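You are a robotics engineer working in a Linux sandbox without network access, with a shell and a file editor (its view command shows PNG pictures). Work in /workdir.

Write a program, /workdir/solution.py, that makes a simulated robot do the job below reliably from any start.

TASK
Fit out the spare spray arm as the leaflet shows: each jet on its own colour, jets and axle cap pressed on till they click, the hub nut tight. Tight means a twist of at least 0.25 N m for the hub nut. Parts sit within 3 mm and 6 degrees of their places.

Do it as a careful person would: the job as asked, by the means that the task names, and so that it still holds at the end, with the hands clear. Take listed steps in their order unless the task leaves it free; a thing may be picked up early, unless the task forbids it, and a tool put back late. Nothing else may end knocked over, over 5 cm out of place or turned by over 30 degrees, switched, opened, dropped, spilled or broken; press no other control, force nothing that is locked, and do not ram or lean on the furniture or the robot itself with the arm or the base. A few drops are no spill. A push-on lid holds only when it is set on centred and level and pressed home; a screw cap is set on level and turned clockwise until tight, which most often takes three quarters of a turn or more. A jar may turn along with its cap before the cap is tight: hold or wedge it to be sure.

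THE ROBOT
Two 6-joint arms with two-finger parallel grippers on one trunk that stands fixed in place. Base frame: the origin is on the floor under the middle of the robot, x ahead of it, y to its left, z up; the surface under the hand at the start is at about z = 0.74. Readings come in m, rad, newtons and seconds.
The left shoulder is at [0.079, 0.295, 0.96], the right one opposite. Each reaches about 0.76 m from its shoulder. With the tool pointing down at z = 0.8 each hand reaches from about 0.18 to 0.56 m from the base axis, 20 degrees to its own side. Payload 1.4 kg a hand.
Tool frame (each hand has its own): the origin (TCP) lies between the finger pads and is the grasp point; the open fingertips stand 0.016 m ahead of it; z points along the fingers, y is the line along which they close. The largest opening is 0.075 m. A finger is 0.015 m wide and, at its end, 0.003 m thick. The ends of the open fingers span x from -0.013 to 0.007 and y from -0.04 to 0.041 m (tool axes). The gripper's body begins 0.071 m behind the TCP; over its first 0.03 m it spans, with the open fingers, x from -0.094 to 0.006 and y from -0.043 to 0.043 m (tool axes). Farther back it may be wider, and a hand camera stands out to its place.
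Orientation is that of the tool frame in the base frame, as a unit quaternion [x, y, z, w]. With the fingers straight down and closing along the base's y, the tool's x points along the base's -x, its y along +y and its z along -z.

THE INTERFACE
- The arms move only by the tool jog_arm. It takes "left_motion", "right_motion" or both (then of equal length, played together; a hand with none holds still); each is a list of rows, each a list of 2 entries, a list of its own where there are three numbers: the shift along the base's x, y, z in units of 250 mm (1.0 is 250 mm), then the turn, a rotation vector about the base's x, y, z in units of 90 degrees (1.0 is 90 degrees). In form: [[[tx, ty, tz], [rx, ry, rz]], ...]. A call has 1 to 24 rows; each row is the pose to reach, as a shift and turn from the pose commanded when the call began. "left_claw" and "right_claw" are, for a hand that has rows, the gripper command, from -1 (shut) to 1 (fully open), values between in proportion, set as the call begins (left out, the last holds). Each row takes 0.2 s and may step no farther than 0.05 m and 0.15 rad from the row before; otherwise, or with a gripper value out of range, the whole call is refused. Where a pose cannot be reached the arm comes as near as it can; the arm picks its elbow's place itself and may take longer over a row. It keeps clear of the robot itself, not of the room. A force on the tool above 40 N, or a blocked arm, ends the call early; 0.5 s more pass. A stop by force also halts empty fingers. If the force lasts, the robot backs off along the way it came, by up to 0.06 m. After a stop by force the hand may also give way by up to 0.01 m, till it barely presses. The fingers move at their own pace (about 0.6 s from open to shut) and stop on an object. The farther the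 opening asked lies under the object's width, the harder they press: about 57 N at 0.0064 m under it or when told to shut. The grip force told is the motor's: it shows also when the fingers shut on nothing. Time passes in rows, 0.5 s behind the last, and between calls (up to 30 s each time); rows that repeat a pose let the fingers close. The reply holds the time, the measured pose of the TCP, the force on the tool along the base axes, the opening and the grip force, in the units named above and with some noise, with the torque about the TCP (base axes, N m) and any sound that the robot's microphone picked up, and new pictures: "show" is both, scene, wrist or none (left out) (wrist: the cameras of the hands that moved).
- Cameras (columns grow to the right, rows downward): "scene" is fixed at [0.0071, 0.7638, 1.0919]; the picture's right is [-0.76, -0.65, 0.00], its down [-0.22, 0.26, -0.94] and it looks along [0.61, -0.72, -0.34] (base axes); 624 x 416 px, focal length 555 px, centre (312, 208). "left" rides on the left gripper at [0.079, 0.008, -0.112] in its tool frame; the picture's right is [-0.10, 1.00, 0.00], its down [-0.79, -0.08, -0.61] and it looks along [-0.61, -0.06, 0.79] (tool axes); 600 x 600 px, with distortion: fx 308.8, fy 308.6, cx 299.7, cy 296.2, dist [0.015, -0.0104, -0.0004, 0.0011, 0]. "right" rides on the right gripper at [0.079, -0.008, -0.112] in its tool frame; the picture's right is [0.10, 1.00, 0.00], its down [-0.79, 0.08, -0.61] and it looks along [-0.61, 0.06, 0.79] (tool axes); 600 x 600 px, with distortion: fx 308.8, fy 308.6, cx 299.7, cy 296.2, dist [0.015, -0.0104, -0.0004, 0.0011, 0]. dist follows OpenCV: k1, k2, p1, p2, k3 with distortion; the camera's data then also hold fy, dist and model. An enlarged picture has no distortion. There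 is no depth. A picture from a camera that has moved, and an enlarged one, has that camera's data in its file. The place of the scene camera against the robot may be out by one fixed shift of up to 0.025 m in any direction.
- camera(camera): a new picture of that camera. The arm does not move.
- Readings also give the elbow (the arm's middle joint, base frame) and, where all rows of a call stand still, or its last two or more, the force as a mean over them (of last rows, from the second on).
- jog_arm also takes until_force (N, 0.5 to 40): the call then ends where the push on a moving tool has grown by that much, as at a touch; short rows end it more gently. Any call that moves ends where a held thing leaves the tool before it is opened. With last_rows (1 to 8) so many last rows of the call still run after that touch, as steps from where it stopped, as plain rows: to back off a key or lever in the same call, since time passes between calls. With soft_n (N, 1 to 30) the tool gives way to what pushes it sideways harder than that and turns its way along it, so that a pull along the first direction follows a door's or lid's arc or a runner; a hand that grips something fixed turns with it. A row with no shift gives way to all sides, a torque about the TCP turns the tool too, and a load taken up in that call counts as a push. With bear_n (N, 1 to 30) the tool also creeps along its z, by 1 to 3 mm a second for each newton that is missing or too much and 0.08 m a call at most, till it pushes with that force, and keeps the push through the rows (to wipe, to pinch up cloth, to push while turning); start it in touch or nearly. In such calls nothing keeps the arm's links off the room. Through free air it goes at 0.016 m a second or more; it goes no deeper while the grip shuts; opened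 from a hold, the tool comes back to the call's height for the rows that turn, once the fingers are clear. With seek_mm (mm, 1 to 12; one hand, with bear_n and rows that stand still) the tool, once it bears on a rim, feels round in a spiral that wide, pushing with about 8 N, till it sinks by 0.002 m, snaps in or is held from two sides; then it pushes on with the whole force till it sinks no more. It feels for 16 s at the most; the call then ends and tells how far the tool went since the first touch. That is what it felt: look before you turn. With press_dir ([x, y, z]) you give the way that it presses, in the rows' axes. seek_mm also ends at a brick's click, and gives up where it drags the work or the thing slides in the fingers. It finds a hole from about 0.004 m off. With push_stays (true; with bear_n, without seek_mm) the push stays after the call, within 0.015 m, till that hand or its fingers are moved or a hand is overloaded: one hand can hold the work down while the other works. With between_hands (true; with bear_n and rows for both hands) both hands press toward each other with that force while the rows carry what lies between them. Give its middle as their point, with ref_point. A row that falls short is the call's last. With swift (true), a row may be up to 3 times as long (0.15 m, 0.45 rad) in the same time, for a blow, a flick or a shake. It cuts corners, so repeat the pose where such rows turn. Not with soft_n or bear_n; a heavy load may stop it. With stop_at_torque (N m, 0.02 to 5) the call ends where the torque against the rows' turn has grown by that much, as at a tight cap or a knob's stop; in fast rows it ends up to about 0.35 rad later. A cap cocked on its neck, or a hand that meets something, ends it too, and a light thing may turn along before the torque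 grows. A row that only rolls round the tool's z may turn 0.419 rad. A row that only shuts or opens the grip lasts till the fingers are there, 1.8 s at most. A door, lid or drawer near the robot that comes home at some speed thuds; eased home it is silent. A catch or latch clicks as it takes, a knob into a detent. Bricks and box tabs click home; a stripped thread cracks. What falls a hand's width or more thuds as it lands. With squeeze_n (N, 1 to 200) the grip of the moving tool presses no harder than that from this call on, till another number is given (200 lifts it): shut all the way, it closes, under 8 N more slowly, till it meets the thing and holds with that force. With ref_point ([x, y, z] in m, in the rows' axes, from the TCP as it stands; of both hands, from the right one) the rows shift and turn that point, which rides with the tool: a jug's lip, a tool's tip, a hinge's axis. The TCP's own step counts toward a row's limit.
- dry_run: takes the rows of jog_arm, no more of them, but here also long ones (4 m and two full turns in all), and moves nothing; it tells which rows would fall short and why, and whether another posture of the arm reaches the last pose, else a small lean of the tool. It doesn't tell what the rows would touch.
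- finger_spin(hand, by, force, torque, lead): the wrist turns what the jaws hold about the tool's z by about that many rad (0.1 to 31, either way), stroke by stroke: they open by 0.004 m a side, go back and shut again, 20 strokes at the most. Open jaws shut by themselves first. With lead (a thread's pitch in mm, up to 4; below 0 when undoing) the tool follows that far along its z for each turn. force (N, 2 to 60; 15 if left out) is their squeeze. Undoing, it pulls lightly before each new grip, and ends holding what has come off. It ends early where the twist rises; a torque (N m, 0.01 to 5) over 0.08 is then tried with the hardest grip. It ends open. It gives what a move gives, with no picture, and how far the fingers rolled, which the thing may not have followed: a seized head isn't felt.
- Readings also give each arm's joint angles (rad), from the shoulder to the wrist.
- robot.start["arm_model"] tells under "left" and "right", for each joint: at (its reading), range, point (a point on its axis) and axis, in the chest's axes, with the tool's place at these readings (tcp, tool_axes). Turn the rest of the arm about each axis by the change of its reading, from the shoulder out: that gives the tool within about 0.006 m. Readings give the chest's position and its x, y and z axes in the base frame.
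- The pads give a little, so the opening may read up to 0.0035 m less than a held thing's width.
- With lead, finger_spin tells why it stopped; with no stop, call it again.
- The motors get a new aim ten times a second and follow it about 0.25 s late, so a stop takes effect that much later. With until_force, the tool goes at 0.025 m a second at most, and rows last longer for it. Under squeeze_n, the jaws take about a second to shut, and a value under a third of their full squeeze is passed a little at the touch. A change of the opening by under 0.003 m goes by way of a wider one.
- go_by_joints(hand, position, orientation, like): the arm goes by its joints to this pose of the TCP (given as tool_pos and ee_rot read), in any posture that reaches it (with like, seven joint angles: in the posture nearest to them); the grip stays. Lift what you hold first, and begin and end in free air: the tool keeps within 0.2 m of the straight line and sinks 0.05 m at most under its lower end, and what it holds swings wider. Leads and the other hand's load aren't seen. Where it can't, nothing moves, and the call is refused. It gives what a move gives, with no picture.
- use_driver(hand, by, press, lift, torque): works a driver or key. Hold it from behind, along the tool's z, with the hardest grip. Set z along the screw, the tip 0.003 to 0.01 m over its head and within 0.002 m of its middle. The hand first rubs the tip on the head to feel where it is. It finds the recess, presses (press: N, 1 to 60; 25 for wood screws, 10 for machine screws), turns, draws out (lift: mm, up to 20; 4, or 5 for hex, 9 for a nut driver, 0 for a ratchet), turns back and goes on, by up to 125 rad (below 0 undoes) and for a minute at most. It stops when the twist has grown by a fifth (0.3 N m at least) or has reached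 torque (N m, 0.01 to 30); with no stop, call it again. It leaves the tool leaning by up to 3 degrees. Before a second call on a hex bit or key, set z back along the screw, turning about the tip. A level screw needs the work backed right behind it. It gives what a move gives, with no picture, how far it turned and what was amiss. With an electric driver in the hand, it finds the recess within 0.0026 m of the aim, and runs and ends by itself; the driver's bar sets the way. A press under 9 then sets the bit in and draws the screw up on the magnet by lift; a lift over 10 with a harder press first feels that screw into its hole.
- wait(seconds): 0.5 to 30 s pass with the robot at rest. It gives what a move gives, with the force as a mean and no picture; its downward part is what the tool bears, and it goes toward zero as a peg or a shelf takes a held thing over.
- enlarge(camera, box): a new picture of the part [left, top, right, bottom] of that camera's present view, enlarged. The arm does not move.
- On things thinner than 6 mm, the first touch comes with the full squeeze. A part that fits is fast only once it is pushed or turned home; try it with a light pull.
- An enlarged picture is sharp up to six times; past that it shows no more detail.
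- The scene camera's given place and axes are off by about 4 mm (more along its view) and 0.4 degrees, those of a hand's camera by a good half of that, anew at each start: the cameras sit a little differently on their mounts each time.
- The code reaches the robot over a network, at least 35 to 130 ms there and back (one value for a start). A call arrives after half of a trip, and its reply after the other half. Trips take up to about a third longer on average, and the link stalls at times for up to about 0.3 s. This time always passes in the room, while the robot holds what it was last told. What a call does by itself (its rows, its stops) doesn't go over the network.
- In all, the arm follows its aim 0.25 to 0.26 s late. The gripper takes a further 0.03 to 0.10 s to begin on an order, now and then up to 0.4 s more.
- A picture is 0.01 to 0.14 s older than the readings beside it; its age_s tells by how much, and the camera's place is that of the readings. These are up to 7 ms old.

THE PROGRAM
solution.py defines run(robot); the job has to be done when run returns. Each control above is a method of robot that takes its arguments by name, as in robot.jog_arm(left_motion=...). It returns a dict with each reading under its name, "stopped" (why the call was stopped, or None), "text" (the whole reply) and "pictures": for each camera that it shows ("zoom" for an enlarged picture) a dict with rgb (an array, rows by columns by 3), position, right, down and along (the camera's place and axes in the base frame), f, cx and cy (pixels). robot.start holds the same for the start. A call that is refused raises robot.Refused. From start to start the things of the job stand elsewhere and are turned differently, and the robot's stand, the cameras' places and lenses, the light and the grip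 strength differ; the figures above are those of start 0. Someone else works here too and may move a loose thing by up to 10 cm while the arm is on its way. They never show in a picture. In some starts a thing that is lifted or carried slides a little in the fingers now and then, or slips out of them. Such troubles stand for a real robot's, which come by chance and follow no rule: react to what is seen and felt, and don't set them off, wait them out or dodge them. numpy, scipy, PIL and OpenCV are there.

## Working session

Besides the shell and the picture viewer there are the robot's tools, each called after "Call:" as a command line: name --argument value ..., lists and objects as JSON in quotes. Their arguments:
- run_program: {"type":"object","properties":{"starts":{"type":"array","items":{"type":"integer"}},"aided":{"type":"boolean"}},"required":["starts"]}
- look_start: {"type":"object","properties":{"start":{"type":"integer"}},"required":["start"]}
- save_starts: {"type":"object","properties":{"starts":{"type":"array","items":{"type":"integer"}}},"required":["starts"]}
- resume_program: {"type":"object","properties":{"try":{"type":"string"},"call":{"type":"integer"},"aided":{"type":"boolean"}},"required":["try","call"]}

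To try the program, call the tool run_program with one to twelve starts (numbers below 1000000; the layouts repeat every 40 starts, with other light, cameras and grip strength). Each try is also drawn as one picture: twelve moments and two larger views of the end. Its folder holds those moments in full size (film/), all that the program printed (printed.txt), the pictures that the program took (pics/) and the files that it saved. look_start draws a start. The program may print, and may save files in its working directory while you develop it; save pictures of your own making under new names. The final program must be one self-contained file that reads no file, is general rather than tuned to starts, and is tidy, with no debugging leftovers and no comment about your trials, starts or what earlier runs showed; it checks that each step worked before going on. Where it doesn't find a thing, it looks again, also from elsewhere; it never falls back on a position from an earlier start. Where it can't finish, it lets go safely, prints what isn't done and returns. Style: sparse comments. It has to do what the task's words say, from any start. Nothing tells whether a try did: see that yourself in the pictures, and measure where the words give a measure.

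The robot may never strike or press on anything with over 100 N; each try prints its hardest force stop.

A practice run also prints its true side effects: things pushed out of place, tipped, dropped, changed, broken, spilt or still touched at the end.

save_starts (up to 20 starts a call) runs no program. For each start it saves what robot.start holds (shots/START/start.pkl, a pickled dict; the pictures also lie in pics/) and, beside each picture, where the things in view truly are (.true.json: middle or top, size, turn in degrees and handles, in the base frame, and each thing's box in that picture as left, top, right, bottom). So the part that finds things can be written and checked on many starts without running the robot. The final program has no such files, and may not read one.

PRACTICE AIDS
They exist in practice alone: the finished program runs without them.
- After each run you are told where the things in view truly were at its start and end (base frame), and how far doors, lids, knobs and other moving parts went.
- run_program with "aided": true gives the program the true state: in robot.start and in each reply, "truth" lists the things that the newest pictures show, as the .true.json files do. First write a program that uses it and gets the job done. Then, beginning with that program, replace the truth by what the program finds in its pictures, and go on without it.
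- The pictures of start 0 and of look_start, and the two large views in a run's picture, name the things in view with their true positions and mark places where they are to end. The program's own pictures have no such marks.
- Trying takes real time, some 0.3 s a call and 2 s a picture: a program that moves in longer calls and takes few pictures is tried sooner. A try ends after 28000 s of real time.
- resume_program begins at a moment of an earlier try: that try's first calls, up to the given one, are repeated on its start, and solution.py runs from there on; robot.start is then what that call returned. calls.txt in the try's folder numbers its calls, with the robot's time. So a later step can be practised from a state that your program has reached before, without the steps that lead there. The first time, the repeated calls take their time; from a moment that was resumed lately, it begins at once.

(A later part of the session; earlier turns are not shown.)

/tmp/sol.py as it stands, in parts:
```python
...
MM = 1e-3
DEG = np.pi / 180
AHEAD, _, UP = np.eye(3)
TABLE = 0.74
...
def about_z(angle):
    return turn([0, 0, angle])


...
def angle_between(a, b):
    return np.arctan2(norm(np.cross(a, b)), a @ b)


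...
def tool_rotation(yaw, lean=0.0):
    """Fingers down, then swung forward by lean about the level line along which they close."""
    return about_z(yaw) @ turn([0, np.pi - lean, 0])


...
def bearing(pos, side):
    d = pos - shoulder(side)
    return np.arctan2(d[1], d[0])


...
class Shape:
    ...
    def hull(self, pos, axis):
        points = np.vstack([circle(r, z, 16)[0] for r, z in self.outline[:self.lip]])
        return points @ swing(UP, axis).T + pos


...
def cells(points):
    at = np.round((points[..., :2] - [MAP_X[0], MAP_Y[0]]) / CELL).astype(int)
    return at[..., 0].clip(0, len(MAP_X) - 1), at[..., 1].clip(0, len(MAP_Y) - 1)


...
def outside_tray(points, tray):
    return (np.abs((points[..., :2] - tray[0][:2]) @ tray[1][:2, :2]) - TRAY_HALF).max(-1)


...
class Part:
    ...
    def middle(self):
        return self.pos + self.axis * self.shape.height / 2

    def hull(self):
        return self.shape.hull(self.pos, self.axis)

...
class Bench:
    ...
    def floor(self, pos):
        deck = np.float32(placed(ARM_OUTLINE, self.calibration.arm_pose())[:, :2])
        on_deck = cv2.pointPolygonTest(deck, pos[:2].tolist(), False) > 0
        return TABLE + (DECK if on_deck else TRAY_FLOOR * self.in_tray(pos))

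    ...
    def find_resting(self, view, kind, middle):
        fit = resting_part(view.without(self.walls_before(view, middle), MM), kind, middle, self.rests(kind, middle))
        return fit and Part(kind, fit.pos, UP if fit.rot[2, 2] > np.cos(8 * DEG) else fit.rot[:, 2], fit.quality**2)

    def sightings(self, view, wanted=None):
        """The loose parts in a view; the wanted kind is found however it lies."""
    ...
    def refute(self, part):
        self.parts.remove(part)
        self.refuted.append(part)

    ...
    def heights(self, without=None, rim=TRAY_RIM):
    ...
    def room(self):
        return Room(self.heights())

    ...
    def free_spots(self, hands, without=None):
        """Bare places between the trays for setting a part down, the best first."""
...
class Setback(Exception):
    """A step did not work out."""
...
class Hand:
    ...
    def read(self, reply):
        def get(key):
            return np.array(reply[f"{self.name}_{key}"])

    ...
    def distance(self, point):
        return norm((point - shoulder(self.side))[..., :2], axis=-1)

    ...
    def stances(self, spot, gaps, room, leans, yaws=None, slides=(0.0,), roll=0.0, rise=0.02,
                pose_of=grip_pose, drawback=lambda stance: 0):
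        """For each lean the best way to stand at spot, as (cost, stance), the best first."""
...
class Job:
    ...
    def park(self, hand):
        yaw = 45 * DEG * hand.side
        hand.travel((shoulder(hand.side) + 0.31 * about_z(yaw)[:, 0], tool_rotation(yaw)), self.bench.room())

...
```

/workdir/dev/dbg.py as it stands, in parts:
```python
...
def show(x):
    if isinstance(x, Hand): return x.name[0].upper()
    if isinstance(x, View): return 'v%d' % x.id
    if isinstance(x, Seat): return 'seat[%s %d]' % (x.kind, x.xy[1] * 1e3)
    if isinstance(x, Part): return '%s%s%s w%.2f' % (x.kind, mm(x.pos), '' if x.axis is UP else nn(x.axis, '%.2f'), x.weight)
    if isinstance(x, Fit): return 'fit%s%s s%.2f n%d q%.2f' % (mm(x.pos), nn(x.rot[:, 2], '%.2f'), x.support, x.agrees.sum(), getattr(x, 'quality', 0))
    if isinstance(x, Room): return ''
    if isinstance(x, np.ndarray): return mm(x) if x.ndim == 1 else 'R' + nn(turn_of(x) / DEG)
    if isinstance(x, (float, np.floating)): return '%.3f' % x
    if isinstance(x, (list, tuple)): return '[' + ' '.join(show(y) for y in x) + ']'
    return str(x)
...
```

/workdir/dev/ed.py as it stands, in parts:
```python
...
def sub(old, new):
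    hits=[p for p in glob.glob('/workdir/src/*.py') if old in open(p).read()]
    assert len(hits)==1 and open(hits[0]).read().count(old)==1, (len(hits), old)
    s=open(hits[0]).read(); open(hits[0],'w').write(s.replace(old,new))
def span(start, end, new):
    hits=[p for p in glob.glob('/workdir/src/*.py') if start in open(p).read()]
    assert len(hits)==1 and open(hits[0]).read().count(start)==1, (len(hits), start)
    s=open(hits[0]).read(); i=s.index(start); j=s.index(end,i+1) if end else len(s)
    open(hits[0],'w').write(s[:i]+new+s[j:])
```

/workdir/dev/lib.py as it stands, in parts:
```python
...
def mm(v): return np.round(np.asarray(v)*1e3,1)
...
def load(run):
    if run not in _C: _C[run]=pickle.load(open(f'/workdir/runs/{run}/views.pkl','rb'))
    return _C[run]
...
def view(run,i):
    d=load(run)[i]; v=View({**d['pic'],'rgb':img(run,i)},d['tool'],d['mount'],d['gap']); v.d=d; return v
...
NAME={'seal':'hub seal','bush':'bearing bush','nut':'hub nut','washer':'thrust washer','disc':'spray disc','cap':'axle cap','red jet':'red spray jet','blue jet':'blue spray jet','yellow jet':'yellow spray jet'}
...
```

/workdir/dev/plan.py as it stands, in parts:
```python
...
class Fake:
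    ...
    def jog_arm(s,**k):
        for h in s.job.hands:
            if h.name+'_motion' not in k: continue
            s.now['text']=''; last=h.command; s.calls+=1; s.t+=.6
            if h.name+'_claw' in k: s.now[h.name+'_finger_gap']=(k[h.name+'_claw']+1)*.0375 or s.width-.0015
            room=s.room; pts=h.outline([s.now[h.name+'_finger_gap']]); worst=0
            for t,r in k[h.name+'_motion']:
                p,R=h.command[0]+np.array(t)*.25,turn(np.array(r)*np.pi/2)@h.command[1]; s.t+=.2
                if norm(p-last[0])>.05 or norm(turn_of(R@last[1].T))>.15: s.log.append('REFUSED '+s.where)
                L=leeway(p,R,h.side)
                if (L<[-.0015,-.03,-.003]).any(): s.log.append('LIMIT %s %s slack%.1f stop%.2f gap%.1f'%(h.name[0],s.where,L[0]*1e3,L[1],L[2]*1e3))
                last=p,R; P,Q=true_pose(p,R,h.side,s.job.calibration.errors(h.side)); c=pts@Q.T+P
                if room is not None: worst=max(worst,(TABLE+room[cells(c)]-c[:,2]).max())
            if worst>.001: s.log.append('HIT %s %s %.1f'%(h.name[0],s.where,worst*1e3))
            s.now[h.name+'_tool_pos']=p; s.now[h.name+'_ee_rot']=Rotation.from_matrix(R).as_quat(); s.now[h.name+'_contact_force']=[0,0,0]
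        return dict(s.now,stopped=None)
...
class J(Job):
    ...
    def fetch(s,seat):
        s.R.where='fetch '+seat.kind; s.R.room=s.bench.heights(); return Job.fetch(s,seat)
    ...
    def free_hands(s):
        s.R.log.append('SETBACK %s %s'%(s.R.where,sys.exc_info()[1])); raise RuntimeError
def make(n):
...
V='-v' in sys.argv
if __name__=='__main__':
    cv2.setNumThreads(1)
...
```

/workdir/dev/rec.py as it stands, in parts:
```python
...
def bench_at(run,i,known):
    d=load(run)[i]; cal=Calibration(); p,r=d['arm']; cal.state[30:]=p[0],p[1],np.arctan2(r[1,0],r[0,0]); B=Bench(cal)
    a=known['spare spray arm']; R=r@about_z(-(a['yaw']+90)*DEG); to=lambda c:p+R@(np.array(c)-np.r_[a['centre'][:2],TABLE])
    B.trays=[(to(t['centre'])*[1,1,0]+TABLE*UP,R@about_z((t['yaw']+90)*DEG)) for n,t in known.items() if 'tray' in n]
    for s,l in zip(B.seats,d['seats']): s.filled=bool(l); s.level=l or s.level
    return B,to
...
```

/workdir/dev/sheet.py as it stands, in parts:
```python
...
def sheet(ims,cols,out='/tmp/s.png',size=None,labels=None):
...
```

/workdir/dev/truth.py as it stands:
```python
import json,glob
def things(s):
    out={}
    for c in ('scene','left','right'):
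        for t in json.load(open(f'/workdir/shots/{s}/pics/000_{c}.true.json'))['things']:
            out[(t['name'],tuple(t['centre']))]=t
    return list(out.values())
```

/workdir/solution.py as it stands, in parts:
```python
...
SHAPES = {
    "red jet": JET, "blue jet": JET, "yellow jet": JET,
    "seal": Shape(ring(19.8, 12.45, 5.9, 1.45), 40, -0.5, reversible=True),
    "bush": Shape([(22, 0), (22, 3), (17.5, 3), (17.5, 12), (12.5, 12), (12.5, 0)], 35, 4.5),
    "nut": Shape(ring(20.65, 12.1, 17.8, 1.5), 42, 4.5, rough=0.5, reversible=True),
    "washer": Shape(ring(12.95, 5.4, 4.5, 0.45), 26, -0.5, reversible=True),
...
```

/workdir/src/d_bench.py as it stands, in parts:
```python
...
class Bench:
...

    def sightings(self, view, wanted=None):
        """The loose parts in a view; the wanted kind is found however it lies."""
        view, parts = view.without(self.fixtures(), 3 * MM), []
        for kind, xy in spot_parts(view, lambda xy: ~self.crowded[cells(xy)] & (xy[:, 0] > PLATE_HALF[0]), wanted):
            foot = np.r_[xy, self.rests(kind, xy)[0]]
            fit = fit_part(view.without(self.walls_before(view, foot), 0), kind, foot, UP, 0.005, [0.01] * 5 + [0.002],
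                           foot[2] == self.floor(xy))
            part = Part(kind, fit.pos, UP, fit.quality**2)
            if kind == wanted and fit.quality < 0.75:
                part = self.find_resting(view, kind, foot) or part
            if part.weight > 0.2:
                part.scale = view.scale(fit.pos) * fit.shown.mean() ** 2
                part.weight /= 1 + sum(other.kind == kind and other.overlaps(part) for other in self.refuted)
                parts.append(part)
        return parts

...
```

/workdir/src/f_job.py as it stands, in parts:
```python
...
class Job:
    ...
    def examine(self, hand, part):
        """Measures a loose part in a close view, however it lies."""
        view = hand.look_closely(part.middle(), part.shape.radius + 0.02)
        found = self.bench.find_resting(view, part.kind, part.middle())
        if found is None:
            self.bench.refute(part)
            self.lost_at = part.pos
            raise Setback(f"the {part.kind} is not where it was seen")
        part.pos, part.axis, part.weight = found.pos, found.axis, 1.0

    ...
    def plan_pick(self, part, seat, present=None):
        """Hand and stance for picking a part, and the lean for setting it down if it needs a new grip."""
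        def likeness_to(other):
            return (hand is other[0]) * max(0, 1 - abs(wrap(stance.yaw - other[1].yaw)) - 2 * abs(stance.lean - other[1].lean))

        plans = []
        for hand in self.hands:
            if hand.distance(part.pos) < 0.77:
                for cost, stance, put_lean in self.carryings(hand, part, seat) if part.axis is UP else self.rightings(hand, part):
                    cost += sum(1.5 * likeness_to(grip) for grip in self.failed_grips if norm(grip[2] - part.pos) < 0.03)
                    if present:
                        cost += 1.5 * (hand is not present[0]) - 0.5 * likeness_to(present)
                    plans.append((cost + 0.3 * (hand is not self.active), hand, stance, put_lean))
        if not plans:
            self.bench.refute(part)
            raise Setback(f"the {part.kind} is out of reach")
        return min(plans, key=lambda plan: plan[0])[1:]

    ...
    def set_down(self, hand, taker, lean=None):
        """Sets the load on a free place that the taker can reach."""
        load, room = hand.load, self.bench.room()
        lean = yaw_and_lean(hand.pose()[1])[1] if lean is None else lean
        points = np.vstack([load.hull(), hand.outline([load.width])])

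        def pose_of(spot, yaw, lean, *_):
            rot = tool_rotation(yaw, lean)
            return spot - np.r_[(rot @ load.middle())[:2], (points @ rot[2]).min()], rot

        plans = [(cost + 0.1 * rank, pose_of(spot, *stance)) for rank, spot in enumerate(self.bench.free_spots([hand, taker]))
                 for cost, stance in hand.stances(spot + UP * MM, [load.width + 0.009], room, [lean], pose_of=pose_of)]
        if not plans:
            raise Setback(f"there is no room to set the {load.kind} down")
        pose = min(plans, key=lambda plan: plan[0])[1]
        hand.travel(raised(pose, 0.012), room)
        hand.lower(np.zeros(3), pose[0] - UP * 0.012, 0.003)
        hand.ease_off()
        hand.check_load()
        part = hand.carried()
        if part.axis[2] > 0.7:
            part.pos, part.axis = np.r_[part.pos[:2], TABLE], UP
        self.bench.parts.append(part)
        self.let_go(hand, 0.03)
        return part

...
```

```bash
cd /workdir/dev && export OMP_NUM_THREADS=1 OPENBLAS_NUM_THREADS=1; (time python3 plan.py "range(40,80)") > /tmp/plan1.txt 2>&1 & sleep 570; cat /tmp/plan1.txt
```

```text
40 t415 cpu25
   setdown red jet [365.  -1.] l20 ax[0. 0. 1.]
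   strokes l29 81..-18
   setdown cap [ 405. -141.] l45 ax[0. 0. 1.]
41 t368 cpu31
   setdown blue jet [ 405. -142.] l48 ax[0. 0. 1.]
42 t328 cpu31
43 t401 cpu33
   HIT l pick red jet 2.6
   pick blue jet l r0.674 (y7 l40 s-2.5 r0) room0.0 slack3.5 gap379 rise4.2
   pick blue jet r r0.291 (y0 l10 s0.0 r0) room1.8 slack223.6 gap80 rise1.3
   HIT r pick blue jet 3.0
   setdown red jet [365.  -1.] l20 ax[0. 0. 1.]
   strokes l29 81..-28
   setdown disc [ 405. -141.] l45 ax[0. 0. 1.]
44 t485 cpu32
   setdown blue jet [365. -52.] l20 ax[0. 0. 1.]
   setdown red jet [365. -52.] l25 ax[0. 0. 1.]
   setdown disc [ 405. -142.] l48 ax[0. 0. 1.]
45 t359 cpu28
   setdown red jet [327.  -3.] l29 ax[0. 0. 1.]
46 t431 cpu23
   setdown yellow jet [400.  74.] l45 ax[0. 0. 1.]
   setdown red jet [400.   4.] l20 ax[0. 0. 1.]
   strokes l35 19..-80
47 t330 cpu28
   setdown red jet [294.  -1.] l-5 ax[0. 0. 1.]
48 t294 cpu48
   pick red jet r r0.497 (y0 l0 s0.0 r0) room0.0 slack15.8 gap11 rise0.0
49 t385 cpu29
   setdown blue jet [ 405. -141.] l51 ax[0. 0. 1.]
   pick red jet r r0.679 (y25 l40 s-2.5 r0) room0.1 slack3.1 gap344 rise4.2
50 t367 cpu28
   pick yellow jet r r0.556 (y-70 l20 s-7.5 r0) room4.3 slack10.7 gap330 rise4.7
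   HIT r pick yellow jet 4.4
51 t391 cpu35
   setdown red jet [289.   3.] l14 ax[0. 0. 1.]
52 t370 cpu27
   setdown red jet [365.  -1.] l25 ax[0. 0. 1.]
   strokes l29 81..-18
53 t110 cpu9
   pick red jet l r0.519 (y38 l14 s0.0 r0) room13.5 slack28.7 gap302 rise1.7
   setdown red jet [372.6  96.7] l14 ax[ 0.8  -0.34 -0.5 ]
   pick red jet l r0.373 (y-22 l5 s0.0 r0) room0.0 slack133.9 gap110 rise0.7
   setdown red jet [372.6  96.7] l5 ax[ 0.8  -0.34 -0.5 ]
   pick red jet l r0.373 (y-22 l5 s0.0 r0) room0.0 slack133.9 gap110 rise0.7
   setdown red jet [372.6  96.7] l5 ax[ 0.8  -0.34 -0.5 ]
   pick red jet l r0.373 (y-22 l5 s0.0 r0) room0.0 slack133.9 gap110 rise0.7
   setdown red jet [372.6  96.7] l5 ax[ 0.8  -0.34 -0.5 ]
   pick red jet l r0.373 (y-22 l5 s0.0 r0) room0.0 slack133.9 gap110 rise0.7
   setdown red jet [372.6  96.7] l5 ax[ 0.8  -0.34 -0.5 ]
   pick red jet l r0.373 (y-22 l5 s0.0 r0) room0.0 slack133.9 gap110 rise0.7
   setdown red jet [372.6  96.7] l5 ax[ 0.8  -0.34 -0.5 ]
   pick red jet l r0.373 (y-22 l5 s0.0 r0) room0.0 slack133.9 gap110 rise0.7
   setdown red jet [372.6  96.7] l5 ax[ 0.8  -0.34 -0.5 ]
   pick red jet l r0.373 (y-22 l5 s0.0 r0) room0.0 slack133.9 gap110 rise0.7
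   setdown red jet [372.6  96.7] l5 ax[ 0.8  -0.34 -0.5 ]
   SETBACK after set_down no red jet could be picked up
54 t364 cpu25
55 t351 cpu29
56 t320 cpu32
57 t319 cpu27
   strokes l29 81..-28
58 t425 cpu36
   setdown red jet [365. -63.] l0 ax[0. 0. 1.]
59 t352 cpu47
60 t367 cpu34
   setdown red jet [294.  -2.] l-5 ax[0. 0. 1.]
61 t341 cpu35
   setdown red jet [294.  -2.] l-10 ax[0. 0. 1.]
62 t432 cpu37
   pick blue jet l r0.395 (y-90 l29 s5.0 r0) room3.0 slack141.7 gap215 rise8.8
   HIT l pick blue jet 5.5
   pick yellow jet r r0.701 (y-20 l56 s0.0 r-25) room0.0 slack6.0 gap413 rise3.0
   setdown yellow jet [ 414.7 -163. ] l52 ax[0. 0. 1.]
   pick red jet r r0.722 (y50 l58 s0.0 r-41) room1.2 slack2.8 gap342 rise3.2
   HIT r pick red jet 1.9
   setdown red jet [ 415.2 -163. ] l52 ax[0. 0. 1.]
   setdown cap [ 415. -163.] l51 ax[0. 0. 1.]
63 t341 cpu29
64 t394 cpu32
   setdown red jet [362.   5.] l35 ax[0. 0. 1.]
   pick bush l r0.554 (y50 l29 s-5.0 r0) room11.9 slack33.9 gap333 rise5.1
   HIT l pick bush 5.5
65 t435 cpu34
   pick blue jet l r0.714 (y-14 l55 s0.0 r25) room1.2 slack4.0 gap420 rise2.9
   setdown blue jet [415.  -3.] l52 ax[0. 0. 1.]
   setdown red jet [415.  -3.] l45 ax[0. 0. 1.]
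66 t335 cpu29
67 t338 cpu34
   pick yellow jet l r0.336 (y85 l10 s-5.0 r0) room1.2 slack206.2 gap145 rise2.2
   setdown red jet [294.  -1.] l14 ax[0. 0. 1.]
68 t401 cpu31
   LIMIT l carry yellow jet slack-2.4 stop0.18 gap224.9
   setdown red jet [365. -43.] l40 ax[0. 0. 1.]
69 t355 cpu24
70 t386 cpu28
   setdown red jet [365.  -2.] l35 ax[0. 0. 1.]
71 t356 cpu31
   setdown red jet [326.   1.] l5 ax[0. 0. 1.]
72 t368 cpu30
73 t341 cpu39
   pick blue jet l r0.145 (y-10 l-5 s2.5 r0) room0.0 slack333.0 gap10 rise0.9
   setdown red jet [283. -12.] l10 ax[0. 0. 1.]
74 t335 cpu30
   setdown red jet [294.  -1.] l5 ax[0. 0. 1.]
```

```bash
sleep 45; tail -n +102 /tmp/plan1.txt; cd /workdir/dev; cat > /tmp/t1.py <<'EOF'
from plan import *
ims=[]
for n,kind,rr in (50,'yellow jet',.556),(62,'blue jet',.395),(64,'bush',.554),(43,'blue jet',.291),(67,'yellow jet',.336),(53,'red jet',.519):
    R,j=make(n); B=j.bench
    p=min([p for p in B.parts if p.kind==kind],key=lambda p:min(abs(h.distance(p.pos)-rr) for h in j.hands))
    print(n,kind,mm(p.pos),[round(outside_tray(p.pos,t)*1e3,1) for t in B.trays],[t['name'] for t in things(n%40) if 'tray' in t['name']],[mm(t[0]) for t in B.trays])
    H=B.heights(); i,k=cells(p.pos); c=H[i-50:i+50,k-50:k+50][::-1,::-1]
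    ims.append(cv2.applyColorMap(np.uint8(np.clip(c/.03,0,1)*255),cv2.COLORMAP_VIRIDIS)[...,::-1])
sheet(ims,3,size=350)
EOF
PYTHONPATH=. python3 /tmp/t1.py
```

```text
73 t341 cpu39
   pick blue jet l r0.145 (y-10 l-5 s2.5 r0) room0.0 slack333.0 gap10 rise0.9
   setdown red jet [283. -12.] l10 ax[0. 0. 1.]
74 t335 cpu30
   setdown red jet [294.  -1.] l5 ax[0. 0. 1.]
75 t311 cpu29
76 t356 cpu53
   pick blue jet r r0.479 (y-40 l14 s-7.5 r0) room29.4 slack84.5 gap217 rise4.2
   HIT r pick blue jet 3.0
   setdown red jet [283.  -2.] l-10 ax[0. 0. 1.]
77 t332 cpu40
   setdown red jet [289.   3.] l48 ax[0. 0. 1.]Traceback (most recent call last):
  File "/tmp/t1.py", line 1, in <module>
    from plan import *
  File "/workdir/dev/plan.py", line 2, in <module>
    from lib import *
  File "/workdir/dev/lib.py", line 3, in <module>
    for _f in sorted(glob.glob('/workdir/src/*.py')): exec(compile(open(_f).read(),_f,'exec'))
                                                      ~~~~^^^^^^^^^^^^^^^^^^^^^^^^^^^^^^^^^^^^
  File "/workdir/src/a_geometry.py", line 6, in <module>
    import cv2
ModuleNotFoundError: No module named 'cv2'
```

View /tmp/s.png

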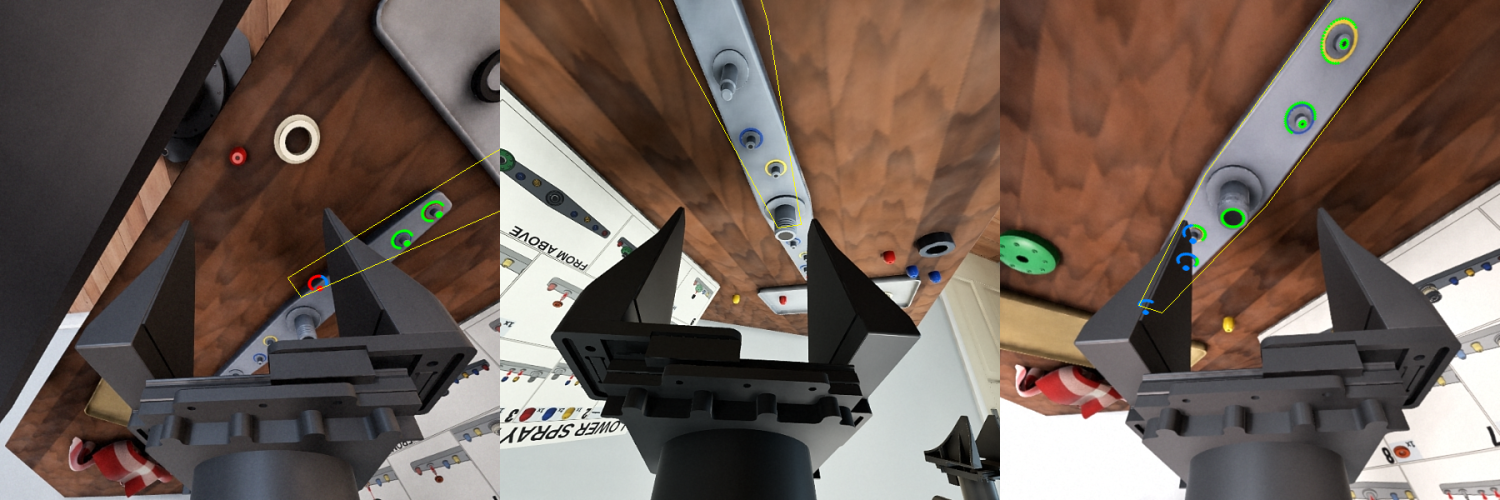

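```bash
cd /workdir/dev; tail -n 12 /tmp/plan1.txt; sed -i "s/(53,'red jet',.519):/(53,'red jet',.519),(76,'blue jet',.479),(43,'red jet',.5):/; s/sheet(ims,3,size=350)/sheet(ims,4,size=300)/" /tmp/t1.py; cp /tmp/t1.py t1.py; python3 t1.py
```

```text
73 t341 cpu39
   pick blue jet l r0.145 (y-10 l-5 s2.5 r0) room0.0 slack333.0 gap10 rise0.9
   setdown red jet [283. -12.] l10 ax[0. 0. 1.]
74 t335 cpu30
   setdown red jet [294.  -1.] l5 ax[0. 0. 1.]
75 t311 cpu29
76 t356 cpu53
   pick blue jet r r0.479 (y-40 l14 s-7.5 r0) room29.4 slack84.5 gap217 rise4.2
   HIT r pick blue jet 3.0
   setdown red jet [283.  -2.] l-10 ax[0. 0. 1.]
77 t332 cpu40
   setdown red jet [289.   3.] l48 ax[0. 0. 1.]
50 yellow jet [ 548. -566.  744.] [np.float64(659.0), np.float64(-12.0)] ['grey narrow tray'] [array([419., 173., 740.]), array([ 418.5, -498. ,  740. ])]
62 blue jet [451. 247. 744.] [np.float64(-5.0), np.float64(668.2)] ['beige narrow tray'] [array([489.5, 172. , 740. ]), array([ 495., -500.,  740.])]
64 bush [614. 298. 744.] [np.float64(-22.0), np.float64(645.0)] ['beige narrow tray'] [array([486.5, 240. , 740. ]), array([ 489., -427.,  740.])]
43 blue jet [ 351. -299.  744.] [np.float64(533.0), np.float64(-12.0)] ['grey narrow tray', 'beige narrow tray'] [array([489., 314., 740.]), array([ 489., -356.,  740.])]
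67 yellow jet [386. 382. 744.] [np.float64(-13.9), np.float64(658.0)] ['beige narrow tray', 'grey narrow tray'] [array([425., 313., 740.]), array([ 419., -356.,  740.])]
53 red jet [574.6 232.6 748.3] [np.float64(36.4), np.float64(473.6)] ['grey narrow tray', 'beige narrow tray'] [array([454., 349., 740.]), array([ 454., -321.,  740.])]
76 blue jet [ 494. -503.  744.] [np.float64(666.0), np.float64(-3.5)] ['grey narrow tray'] [array([348., 243., 740.]), array([ 347.5, -427. ,  740. ])]
43 red jet [603. 181. 740.] [np.float64(53.0), np.float64(457.0)] ['grey narrow tray', 'beige narrow tray'] [array([489., 314., 740.]), array([ 489., -356.,  740.])]
```

View /tmp/s.png

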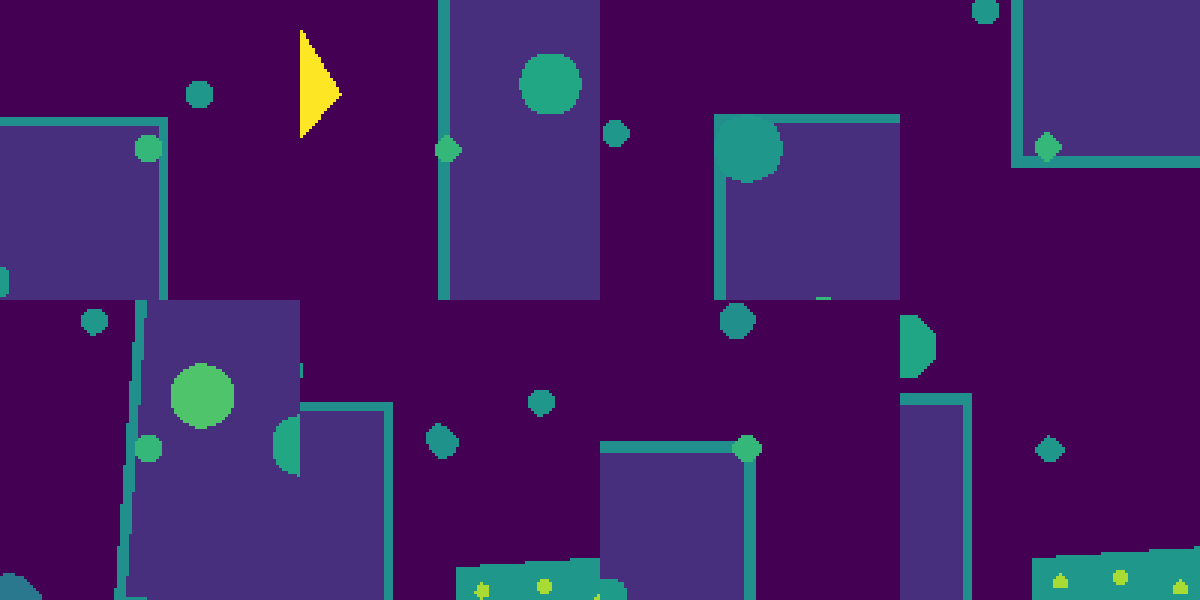

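```bash
cd /workdir/dev; tail -n 12 /tmp/plan1.txt; python3 - <<'EOF'
import re
s=open('plan.py').read()
s=s.replace("if room is not None: worst=max(worst,(TABLE+room[cells(c)]-c[:,2]).max())","if room is not None:\n                    d=TABLE+room[cells(c)]-c[:,2]\n                    if d.max()>worst: worst=d.max(); at=mm(pts[d.argmax()]),mm(c[d.argmax()])")
s=s.replace("'HIT %s %s %.1f'%(h.name[0],s.where,worst*1e3)","'HIT %s %s %.1f %s'%(h.name[0],s.where,worst*1e3,at)")
open('plan.py','w').write(s)
EOF
python3 plan.py "[43,53]" -v | head -30; python3 -c "
from truth import things
for t in things(13): print(t['name'],t['centre'],t.get('size'),t.get('foot_top_z'))"
```

```text
74 t335 cpu30
   setdown red jet [294.  -1.] l5 ax[0. 0. 1.]
75 t311 cpu29
76 t356 cpu53
   pick blue jet r r0.479 (y-40 l14 s-7.5 r0) room29.4 slack84.5 gap217 rise4.2
   HIT r pick blue jet 3.0
   setdown red jet [283.  -2.] l-10 ax[0. 0. 1.]
77 t332 cpu40
   setdown red jet [289.   3.] l48 ax[0. 0. 1.]
78 t308 cpu32
   pick yellow jet r r0.338 (y96 l5 s2.5 r0) room1.1 slack197.5 gap158 rise0.5
   HIT r pick yellow jet 2.6
43 t401 cpu36
   pick red jet l r0.333 (y-90 l5 s2.5 r0) room0.6 slack217.4 gap134 rise0.5
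   HIT l pick red jet 2.6 (array([ 6.4, 17.9, 10.5]), array([400.9, 387. , 752.4]))
   pick blue jet l r0.366 (y-40 l5 s2.5 r0) room0.1 slack155.0 gap150 rise0.5
   pick yellow jet l r0.309 (y0 l10 s0.0 r0) room0.0 slack235.1 gap67 rise1.3
   pick blue jet l r0.674 (y7 l40 s-2.5 r0) room0.0 slack3.5 gap379 rise4.2
   pick yellow jet r r0.384 (y80 l14 s2.5 r0) room0.0 slack137.3 gap228 rise1.0
   pick blue jet r r0.291 (y0 l10 s0.0 r0) room1.8 slack223.6 gap80 rise1.3
   HIT r pick blue jet 3.0 (array([ 6.4, 17. , 15.9]), array([ 345.8, -282. ,  752. ]))
   pick red jet l r0.556 (y-12 l20 s0.0 r0) room0.0 slack32.4 gap286 rise2.0
   setdown red jet [365.  -1.] l20 ax[0. 0. 1.]
   pick red jet r r0.427 (y34 l10 s0.0 r0) room0.0 slack94.9 gap114 rise1.3
   pick seal l r0.395 (y0 l20 s0.0 r0) room0.0 slack193.0 gap133 rise2.0
   pick bush l r0.523 (y4 l20 s0.0 r0) room0.1 slack67.1 gap259 rise2.0
   pick nut l r0.612 (y0 l29 s0.0 r0) room0.0 slack20.4 gap337 rise2.2
   strokes l29 81..-28
   pick washer r r0.469 (y-20 l10 s2.5 r0) room0.0 slack44.8 gap263 rise0.8
   pick disc r r0.661 (y-11 l45 s0.0 r0) room0.1 slack4.3 gap389 rise2.0
   setdown disc [ 405. -141.] l45 ax[0. 0. 1.]
   pick disc r r0.380 (y14 l10 s0.0 r0) room0.0 slack138.3 gap138 rise1.3
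   pick cap r r0.512 (y-6 l14 s0.0 r0) room0.0 slack27.3 gap287 rise1.7
53 t110 cpu11
   pick red jet l r0.519 (y38 l14 s0.0 r0) room13.5 slack28.7 gap302 rise1.7
   setdown red jet [372.6  96.7] l14 ax[ 0.8  -0.34 -0.5 ]
   pick red jet l r0.373 (y-22 l5 s0.0 r0) room0.0 slack133.9 gap110 rise0.7
   setdown red jet [372.6  96.7] l5 ax[ 0.8  -0.34 -0.5 ]
   pick red jet l r0.373 (y-22 l5 s0.0 r0) room0.0 slack133.9 gap110 rise0.7
   setdown red jet [372.6  96.7] l5 ax[ 0.8  -0.34 -0.5 ]
   pick red jet l r0.373 (y-22 l5 s0.0 r0) room0.0 slack133.9 gap110 rise0.7
   setdown red jet [372.6  96.7] l5 ax[ 0.8  -0.34 -0.5 ]
spare spray arm [0.479, 0.014, 0.766] [0.426, 0.058, 0.053] [0.74, 0.793]
hub seal [0.419, 0.313, 0.755] [0.04, 0.04, 0.006] [0.752, 0.758]
bearing bush [0.418, 0.465, 0.746] [0.044, 0.044, 0.012] [0.74, 0.752]
thrust washer [0.494, -0.283, 0.754] [0.026, 0.026, 0.005] [0.752, 0.757]
spray disc [0.401, -0.211, 0.747] [0.056, 0.056, 0.014] [0.74, 0.754]
red spray jet [0.58, 0.237, 0.748] [0.016, 0.016, 0.016] [0.736, 0.76]
blue spray jet [0.626, 0.338, 0.748] [0.016, 0.016, 0.016] [0.74, 0.756]
yellow spray jet [0.361, -0.172, 0.748] [0.016, 0.016, 0.016] [0.74, 0.756]
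blue spray jet [0.287, 0.495, 0.748] [0.016, 0.016, 0.016] [0.74, 0.756]
yellow spray jet [0.639, 0.407, 0.748] [0.016, 0.016, 0.016] [0.74, 0.756]
blue spray jet [0.655, -0.253, 0.748] [0.016, 0.016, 0.016] [0.74, 0.756]
red spray jet [0.605, 0.17, 0.748] [0.016, 0.016, 0.016] [0.74, 0.756]
hub nut [0.296, 0.151, 0.748] [0.042, 0.042, 0.017] [0.74, 0.757]
axle cap [0.291, -0.214, 0.748] [0.022, 0.022, 0.015] [0.74, 0.755]
grey narrow tray [0.454, 0.349, 0.747] [0.16, 0.3, 0.015] [0.74, 0.755]
beige narrow tray [0.454, -0.321, 0.747] [0.16, 0.3, 0.015] [0.74, 0.755]
```

```bash
cd /workdir/dev; python3 - <<'EOF'
from ed import *
span('''        plans = [(cost + 0.1 * rank, pose_of(spot, *stance))''','''        if not plans:
            raise Setback(f"there is no room to set''','''        def awkwardness(stance):
            """A part that stays lying is best tipped up when it lies across the arm's reach."""
            return 2 * (axis[2] < 0.7) * np.abs(np.cos(stance.yaw + np.arctan2(axis[1], axis[0]) - bearing(spot, hand.side)))

        plans, axis = [], tool_rotation(0, lean) @ load.axis
        for rank, spot in enumerate(self.bench.free_spots([hand, taker])):
            for cost, stance in hand.stances(spot + UP * MM, [load.width + 0.009], room, [lean], pose_of=pose_of, drawback=awkwardness):
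                plans.append((cost + 0.1 * rank, pose_of(spot, *stance)))
''')
EOF
cat ed.py; grep -n "def set_down" -A32 ../src/f_job.py
```

```text
import glob
def sub(old, new):
    hits=[p for p in glob.glob('/workdir/src/*.py') if old in open(p).read()]
    assert len(hits)==1 and open(hits[0]).read().count(old)==1, (len(hits), old)
    s=open(hits[0]).read(); open(hits[0],'w').write(s.replace(old,new))
def span(start, end, new):
    hits=[p for p in glob.glob('/workdir/src/*.py') if start in open(p).read()]
    assert len(hits)==1 and open(hits[0]).read().count(start)==1, (len(hits), start)
    s=open(hits[0]).read(); i=s.index(start); j=s.index(end,i+1) if end else len(s)
    open(hits[0],'w').write(s[:i]+new+s[j:])
259:    def set_down(self, hand, taker, lean=None):
260-        """Sets the load on a free place that the taker can reach."""
261-        load, room = hand.load, self.bench.room()
262-        lean = yaw_and_lean(hand.pose()[1])[1] if lean is None else lean
263-        points = np.vstack([load.hull(), hand.outline([load.width])])
264-
265-        def pose_of(spot, yaw, lean, *_):
266-            rot = tool_rotation(yaw, lean)
267-            return spot - np.r_[(rot @ load.middle())[:2], (points @ rot[2]).min()], rot
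268-
269-        def awkwardness(stance):
270-            """A part that stays lying is best tipped up when it lies across the arm's reach."""
271-            return 2 * (axis[2] < 0.7) * np.abs(np.cos(stance.yaw + np.arctan2(axis[1], axis[0]) - bearing(spot, hand.side)))
272-
273-        plans, axis = [], tool_rotation(0, lean) @ load.axis
274-        for rank, spot in enumerate(self.bench.free_spots([hand, taker])):
275-            for cost, stance in hand.stances(spot + UP * MM, [load.width + 0.009], room, [lean], pose_of=pose_of, drawback=awkwardness):
276-                plans.append((cost + 0.1 * rank, pose_of(spot, *stance)))
277-        if not plans:
278-            raise Setback(f"there is no room to set the {load.kind} down")
279-        pose = min(plans, key=lambda plan: plan[0])[1]
280-        hand.travel(raised(pose, 0.012), room)
281-        hand.lower(np.zeros(3), pose[0] - UP * 0.012, 0.003)
282-        hand.ease_off()
283-        hand.check_load()
284-        part = hand.carried()
285-        if part.axis[2] > 0.7:
286-            part.pos, part.axis = np.r_[part.pos[:2], TABLE], UP
287-        self.bench.parts.append(part)
288-        self.let_go(hand, 0.03)
289-        return part
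290-
291-    def fetch(self, seat):
```

```bash
cd /workdir/dev; cat > plan2.py <<'EOF'
# fallen parts: python3 plan2.py N
from plan import *
CASES=[('red jet',90),('red jet',118),('red jet',180),('cap',90),('cap',180),('bush',180),('bush',115),('nut',90),('disc',180),('disc',165)]
def settle(p):
    t=angle_between(p.axis,UP)/DEG; sh=p.shape; crit={'bush':77}.get(p.kind,np.arctan2(2*sh.radius,sh.height)/DEG)
    if sh.reversible and t>90: t=180-t; p.axis=-p.axis
    t=0 if t<crit else min([x for x in sh.tilts if x>80]+[180],key=lambda x:abs(x-t))
    h=np.arctan2(p.axis[1],p.axis[0]); m=p.middle()
    p.axis=UP if t==0 else about_z(h)@[np.sin(t*DEG),0,np.cos(t*DEG)]; p.pos=m-p.axis*sh.height/2; p.pos[2]+=TABLE-p.hull()[:,2].min(); return t
_sd=J.set_down
def sd(s,*a): p=_sd(s,*a); s.R.log.append('->%d'%settle(p)); return p
J.set_down=sd
def two(n):
    R,j=make(n); rng=np.random.default_rng(n+5); kind,tilt=CASES[n%len(CASES)]; B=j.bench
    ps=[p for p in B.parts if p.kind==kind]
    if not ps: return ''
    p=ps[0]; B.parts=[q for q in B.parts if q is p or q.kind!=kind]
    p.axis=about_z(rng.uniform(0,6.3))@[np.sin(tilt*DEG),0,np.cos(tilt*DEG)]; z=B.floor(p.pos); p.pos[2]+=z-p.hull()[:,2].min()
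    head='%d %s %d %s'%(n,kind,tilt,mm(p.pos))
    try:
        for h in j.hands: j.park(h)
        j.fetch([s for s in B.seats if s.kind==kind][0]); R.log.append('OK')
    except Setback as e: R.log.append('SETBACK %s'%e)
    except Exception: R.log.append(traceback.format_exc())
    out=[]
    for l in R.log:
        w=l.replace(kind,'').split()
        w=' '.join(w[1:5]+w[7:8]) if w[0]=='pick' else [x for x in w if x[0]=='l'][0] if w[0]=='setdown' else l[:50]
        if not out or w[:12]!=out[-1][:12]: out.append(w)
    return head+': '+' | '.join(out)+'\n'
if __name__=='__main__':
    cv2.setNumThreads(1)
    for o in multiprocessing.Pool(2).imap(two,eval(sys.argv[1])): print(o,end='',flush=True)
EOF
export OMP_NUM_THREADS=1 OPENBLAS_NUM_THREADS=1; time python3 plan2.py "range(100,140)"
```

```text
100 red jet 90 [341. 286. 752.]: r r0.650 (y50 l45 room0.1 | l-45 | ->0 | OK
101 red jet 118 [244.  350.  752.1]: l r0.191 (y-5 l-35 room4.9 | l52 | ->0 | OK
102 red jet 180 [592.  69. 756.]: r r0.647 (y80 l55 room0.0 | l-58 | ->90 | r r0.368 (y-82 l-14 room0.0 | l52 | ->0 | OK
103 cap 90 [ 310.  -214.   750.9]: r r0.264 (y-51 l-5 room2.3 | l52 | ->0 | OK
104 cap 180 [ 708. -383.  755.]: r r0.653 (y-37 l55 room0.0 | l-58 | ->90 | r r0.380 (y-60 l-14 room0.0 | l52 | ->0 | OK
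105 bush 180 [674.  72. 752.]: l r0.655 (y0 l48 room0.0 | l-58 | ->0 | OK
106 bush 115 [353.  519.  760.9]: l r0.366 (y55 l-10 room2.5 | l51 | ->0 | OK
107 nut 90 [421.  346.  764.6]: l r0.364 (y42 l-20 room0.1 | l51 | ->0 | OK
108 disc 180 [ 437.  -451.   757.2]: r r0.406 (y-80 l48 room0.0 | l-58 | ->0 | OK
109 disc 165 [ 540. -482.  760.]: r r0.513 (y-6 l51 room0.0 | l-58 | ->0 | OK
110 red jet 90 [632.  77. 748.]: l r0.614 (y-16 l35 room0.0 | l35 | ->90 | r r0.456 (y48 l48 room0.0 | l-41 | ->0 | OK
111 red jet 118 [387.  396.  756.2]: l r0.341 (y62 l14 room0.2 | l14 | ->118 | l r0.381 (y231 l35 room0.0 | l-58 | ->0 | OK
112 red jet 180 [272. 260. 756.]: r r0.599 (y87 l55 room0.0 | l-58 | ->90 | LIMIT r after set_down slack57.1 stop-0.12 gap56.1 | r r0.380 (y-51 l-14 room0.0 | l52 | ->0 | OK
113 cap 90 [ 474. -322.  751.]: r r0.415 (y-24 l0 room4.9 | HIT r pick cap 4.6 (array([-12. , -20.9,  10.5]),  | l52 | ->0 | OK
114 cap 180 [ 637. -429.  755.]: r r0.591 (y17 l55 room0.0 | l-58 | ->90 | l r0.444 (y-48 l-5 room0.0 | l52 | ->0 | OK
115 bush 180 [505. 320. 756.]: l r0.445 (y20 l48 room0.8 | l-58 | ->0 | OK
116 bush 115 [479.  401.  761.2]: l r0.431 (y48 l35 room0.0 | HIT l set_down 3.8 (array([-94.,   0., -60.]), arr | l-58 | ->0 | OK
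117 nut 90 [234.  414.  760.6]: l r0.208 (y-62 l-20 room0.0 | l51 | ->0 | OK
118 disc 180 [ 391.  -308.   757.2]: r r0.331 (y-21 l55 room0.0 | l-58 | ->0 | OK
119 disc 165 [ 511. -476.  760.]: r r0.484 (y-61 l51 room0.1 | l-58 | ->165 | r r0.380 (y8 l51 room0.0 | l-58 | ->0 | OK
120 red jet 90 [349.  441.  747.9]: l r0.322 (y-52 l-10 room0.2 | l51 | ->0 | OK
121 red jet 118 [353.  116.  752.2]: l r0.346 (y2 l5 room0.0 | l5 | ->118 | l r0.421 (y234 l35 room0.0 | l-58 | ->0 | OK
122 red jet 180 [677. 385. 756.]: l r0.623 (y-22 l55 room0.0 | l-58 | ->90 | l r0.378 (y53 l-14 room0.0 | l52 | ->0 | OK
123 cap 90 [ 569.  -355.   754.8]: r r0.512 (y57 l48 room0.0 | l-41 | ->0 | OK
124 cap 180 [ 363. -429.  759.]: r r0.329 (y0 l48 room0.7 | l-58 | ->90 | r r0.380 (y-65 l-14 room0.0 | l52 | ->0 | OK
125 bush 180 [535. 269. 756.]: l r0.476 (y-3 l55 room0.0 | l-58 | ->0 | OK
126 bush 115 [433. 362. 765.]: l r0.378 (y53 l35 room0.0 | l-58 | ->0 | OK
127 nut 90 [427.  430.  764.5]: l r0.389 (y51 l-14 room0.3 | l52 | ->0 | OK
128 disc 180 [ 575.  -364.   753.2]: r r0.519 (y12 l53 room0.0 | HIT r set_down 41.2 (array([-94.,  20., -60.]), ar | l-58 | ->0 | HIT r after set_down 3.6 (array([-94.,  20., -60.] | OK
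129 disc 165 [ 377. -497.  760.]: r r0.373 (y-20 l51 room1.2 | l-58 | ->165 | r r0.373 (y12 l51 room0.0 | l-58 | ->0 | OK
130 red jet 90 [237. -24. 748.]: r r0.328 (y17 l0 room0.0 | l-58 | ->0 | OK
131 red jet 118 [452.  144.  756.2]: l r0.422 (y46 l-5 room0.6 | l-5 | ->118 | l r0.380 (y220 l35 room0.0 | l-58 | ->0 | OK
132 red jet 180 [337.  97. 756.]: r r0.484 (y35 l55 room0.0 | l-58 | ->90 | r r0.380 (y-65 l-14 room0.0 | l52 | ->0 | OK
133 cap 90 [ 291. -214.  751.]: r r0.246 (y26 l0 room0.0 | l-58 | ->0 | OK
134 cap 180 [ 304. -502.  759.]: r r0.317 (y0 l48 room0.0 | l-58 | ->90 | l r0.460 (y-51 l-5 room0.0 | l52 | ->0 | OK
135 bush 180 [323.  93. 752.]: r r0.473 (y46 l55 room0.0 | l-58 | ->0 | OK
136 bush 115 [245.  318.  761.2]: l r0.186 (y-4 l-5 room0.0 | l-5 | ->115 | l r0.380 (y-129 l-14 room0.0 | l52 | ->0 | OK
137 nut 90 [421.  194.  760.4]: l r0.376 (y8 l-20 room0.1 | l51 | ->0 | OK
138 disc 180 [ 386.  -349.   753.2]: r r0.330 (y-8 l55 room0.0 | l-58 | ->0 | OK
139 disc 165 [ 595.  -340.   756.1]: r r0.536 (y-33 l51 room0.3 | l-58 | ->165 | r r0.317 (y45 l51 room0.0 | l-58 | ->0 | OK
real	1m18.670s
user	2m26.888s
sys	0m6.480s
```

```bash
cd /workdir/dev; cat > t1.py <<'EOF'
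from rec import *
import time
def known_at(run,i):
    k={}
    for d in load(run)[:i+1]:
        for t in d['truth']: k[t['name']]=t
    return k
def sp(p): return p and '%s %s ax%s w%.2f'%(p.kind,mm(p.middle()),p.axis,p.weight)
if __name__=='__main__':
  for i in 81,82,83,84:
    run='014_start22'; k=known_at(run,i); B,to=bench_at(run,i,k); v=view(run,i); t=time.time()
    print(i,'dist' in v.d['pic'],[sp(p) for p in B.sightings(v,'bush') if p.kind=='bush'],mm(to(k['bearing bush']['centre'])),k['bearing bush']['tilt'],'%.1fs'%(time.time()-t))
  run='014_start33'; F=pickle.load(open(f'/workdir/runs/{run}/fits.pkl','rb'))
  for f in [f for f in F if f[0]=='resting_part'][:4]:
    i=f[1]; k=known_at(run,i); B,to=bench_at(run,i,k); v=view(run,i)
    print(i,f[2],f[3] is not None and mm(f[3]),f[5],sp(B.find_resting(v,f[2],f[6][0])),[mm(to(t['centre'])) for t in load(run)[i]['truth'] if t['name']==NAME[f[2]]])
EOF
python3 t1.py
cat > t2.py <<'EOF'
# does a close view accept the wrong kind?
from t1 import *
def one(run):
    out=[]
    for f in pickle.load(open(f'/workdir/runs/{run}/fits.pkl','rb')):
        if f[0]=='resting_part' and f[3] is not None and f[2] in('seal','nut','bush','cap','washer','yellow jet') and len([o for o in out if o[2]==f[2]])<3:
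            i=f[1]; k=known_at(run,i); B,to=bench_at(run,i,k); v=view(run,i)
            for other in {'seal':['nut','bush','cap'],'nut':['seal','bush','cap'],'bush':['nut','seal','cap'],'cap':['blue jet','washer','red jet'],'washer':['yellow jet','red jet','cap'],'yellow jet':['washer']}[f[2]]:
                p=B.find_resting(v,other,f[3]+.004*UP); out.append((run,i,f[2],other,p and round(p.weight,2),p and p.axis is UP))
    return out
runs=[r.split('/')[-1] for r in sorted(glob.glob('/workdir/runs/014_*'))]
O=sum(multiprocessing.Pool(2).map(one,runs,1),[]); print(len(O))
for o in O:
    if o[4]: print(o)
EOF
export OMP_NUM_THREADS=1 OPENBLAS_NUM_THREADS=1; time python3 t2.py
```

```text
81 True ['bush [308.6  21.2 747.5] ax[-0.  0. -1.] w0.83'] [308.6  20.7 746. ] 180 2.5s
82 True ['bush [306.6  21.4 747.5] ax[ 0.  0. -1.] w0.72'] [308.7  20.8 746. ] 180 2.3s
83 True [] [308.2  20.9 746. ] 180 2.0s
84 True ['bush [308.1  23.  747.2] ax[ 0. -0. -1.] w0.74'] [308.5  21.  746. ] 180 2.6s
19 red jet [228.9  44.6 740.5] 0.9812080536912751 red jet [228.9  44.6 748.5] ax[0. 0. 1.] w0.96 [array([228.8,  46.2, 748. ]), array([559. , 183.9, 748. ])]
25 blue jet [433.8 328.  752.7] 0.6004347826086956 blue jet [434.2 333.8 749.4] ax[0. 0. 1.] w0.90 [array([434.7, 331.6, 748. ]), array([190.7, 358.1, 748. ]), array([ 537.1, -461.6,  748. ])]
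26 blue jet [434.1 331.5 741.6] 0.6326324050490921 blue jet [434.1 331.6 749.5] ax[0. 0. 1.] w0.96 [array([434.7, 331.6, 748. ]), array([190.7, 358.1, 748. ]), array([ 537.1, -461.6,  748. ])]
27 blue jet [435.2 331.4 741.7] 0.9798561151079135 blue jet [435.2 331.4 749.7] ax[0. 0. 1.] w0.96 [array([434.7, 331.6, 748. ]), array([190.7, 358.1, 748. ]), array([ 537.1, -461.6,  748. ])]
105
('014_start1', 63, 'seal', 'nut', np.float64(0.6), True)
('014_start1', 85, 'nut', 'seal', np.float64(0.51), True)
('014_start18', 78, 'seal', 'nut', np.float64(0.56), True)
('014_start22', 71, 'seal', 'nut', np.float64(0.61), True)
('014_start6', 66, 'seal', 'nut', np.float64(0.44), True)
('014_start7', 64, 'seal', 'nut', np.float64(0.49), True)
real	1m19.718s
user	2m29.129s
sys	0m0.920s
```

```bash
cd /workdir/dev; python3 - <<'EOF'
from ed import *
sub('''        if found is None:
            self.bench.refute(part)
''','''        if found is None or self.bench.mistaken(view, found):
            self.bench.refute(part)
''')
sub('''    def sightings(self, view, wanted=None):''','''    def mistaken(self, view, part):
        """Whether a doubtful part is more like another kind of its size."""
        rivals = (self.find_resting(view, kind, part.middle()) for kind, shape in SHAPES.items()
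                  if kind != part.kind and abs(shape.radius - part.shape.radius) < MM)
        return part.weight < 0.75 and any(rival and rival.weight > part.weight for rival in rivals)

    def sightings(self, view, wanted=None):''')
EOF
python3 - <<'EOF'
s=open('/workdir/dev/dbg.py').read()
s=s.replace("    if isinstance(x, Room): return ''\n","    if isinstance(x, Room): return ''\n    if isinstance(x, Stance): return '(y%d l%d s%.1f r%d)' % (round(x.yaw / DEG), round(x.lean / DEG), x.slide * 1e3, round(x.roll / DEG))\n")
open('/workdir/dev/dbg.py','w').write(s)
EOF
cd /workdir; cat src/*.py dev/dbg.py > solution.py; (cd /tmp && python3 -c "exec(open('/workdir/solution.py').read()); print('ok')"); cat dev/sum.sh
```

```text
ok
#!/bin/bash
# sum.sh NNN : one block per start
for d in /workdir/runs/$1_*; do echo "== $(basename $d) $(grep -E '^(DONE|END)' $d/log.txt | tr '\n' ' ') setdowns $(grep -c '>set_down' $d/log.txt) pushfail $(grep -cE 'push_home.*= False' $d/log.txt) again $(grep -c '>press_again' $d/log.txt) noarm $(grep -cE 'sight_arm v[0-9]{2,3} = None' $d/log.txt)"; grep -E '^(SETBACK|CRASH|[A-Za-z]*Error)' $d/log.txt | sed -E 's/SETBACK in //; s/\([-0-9.,]*\)//g' | cut -c1-${3:-140} | head -${2:-5}; done
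```

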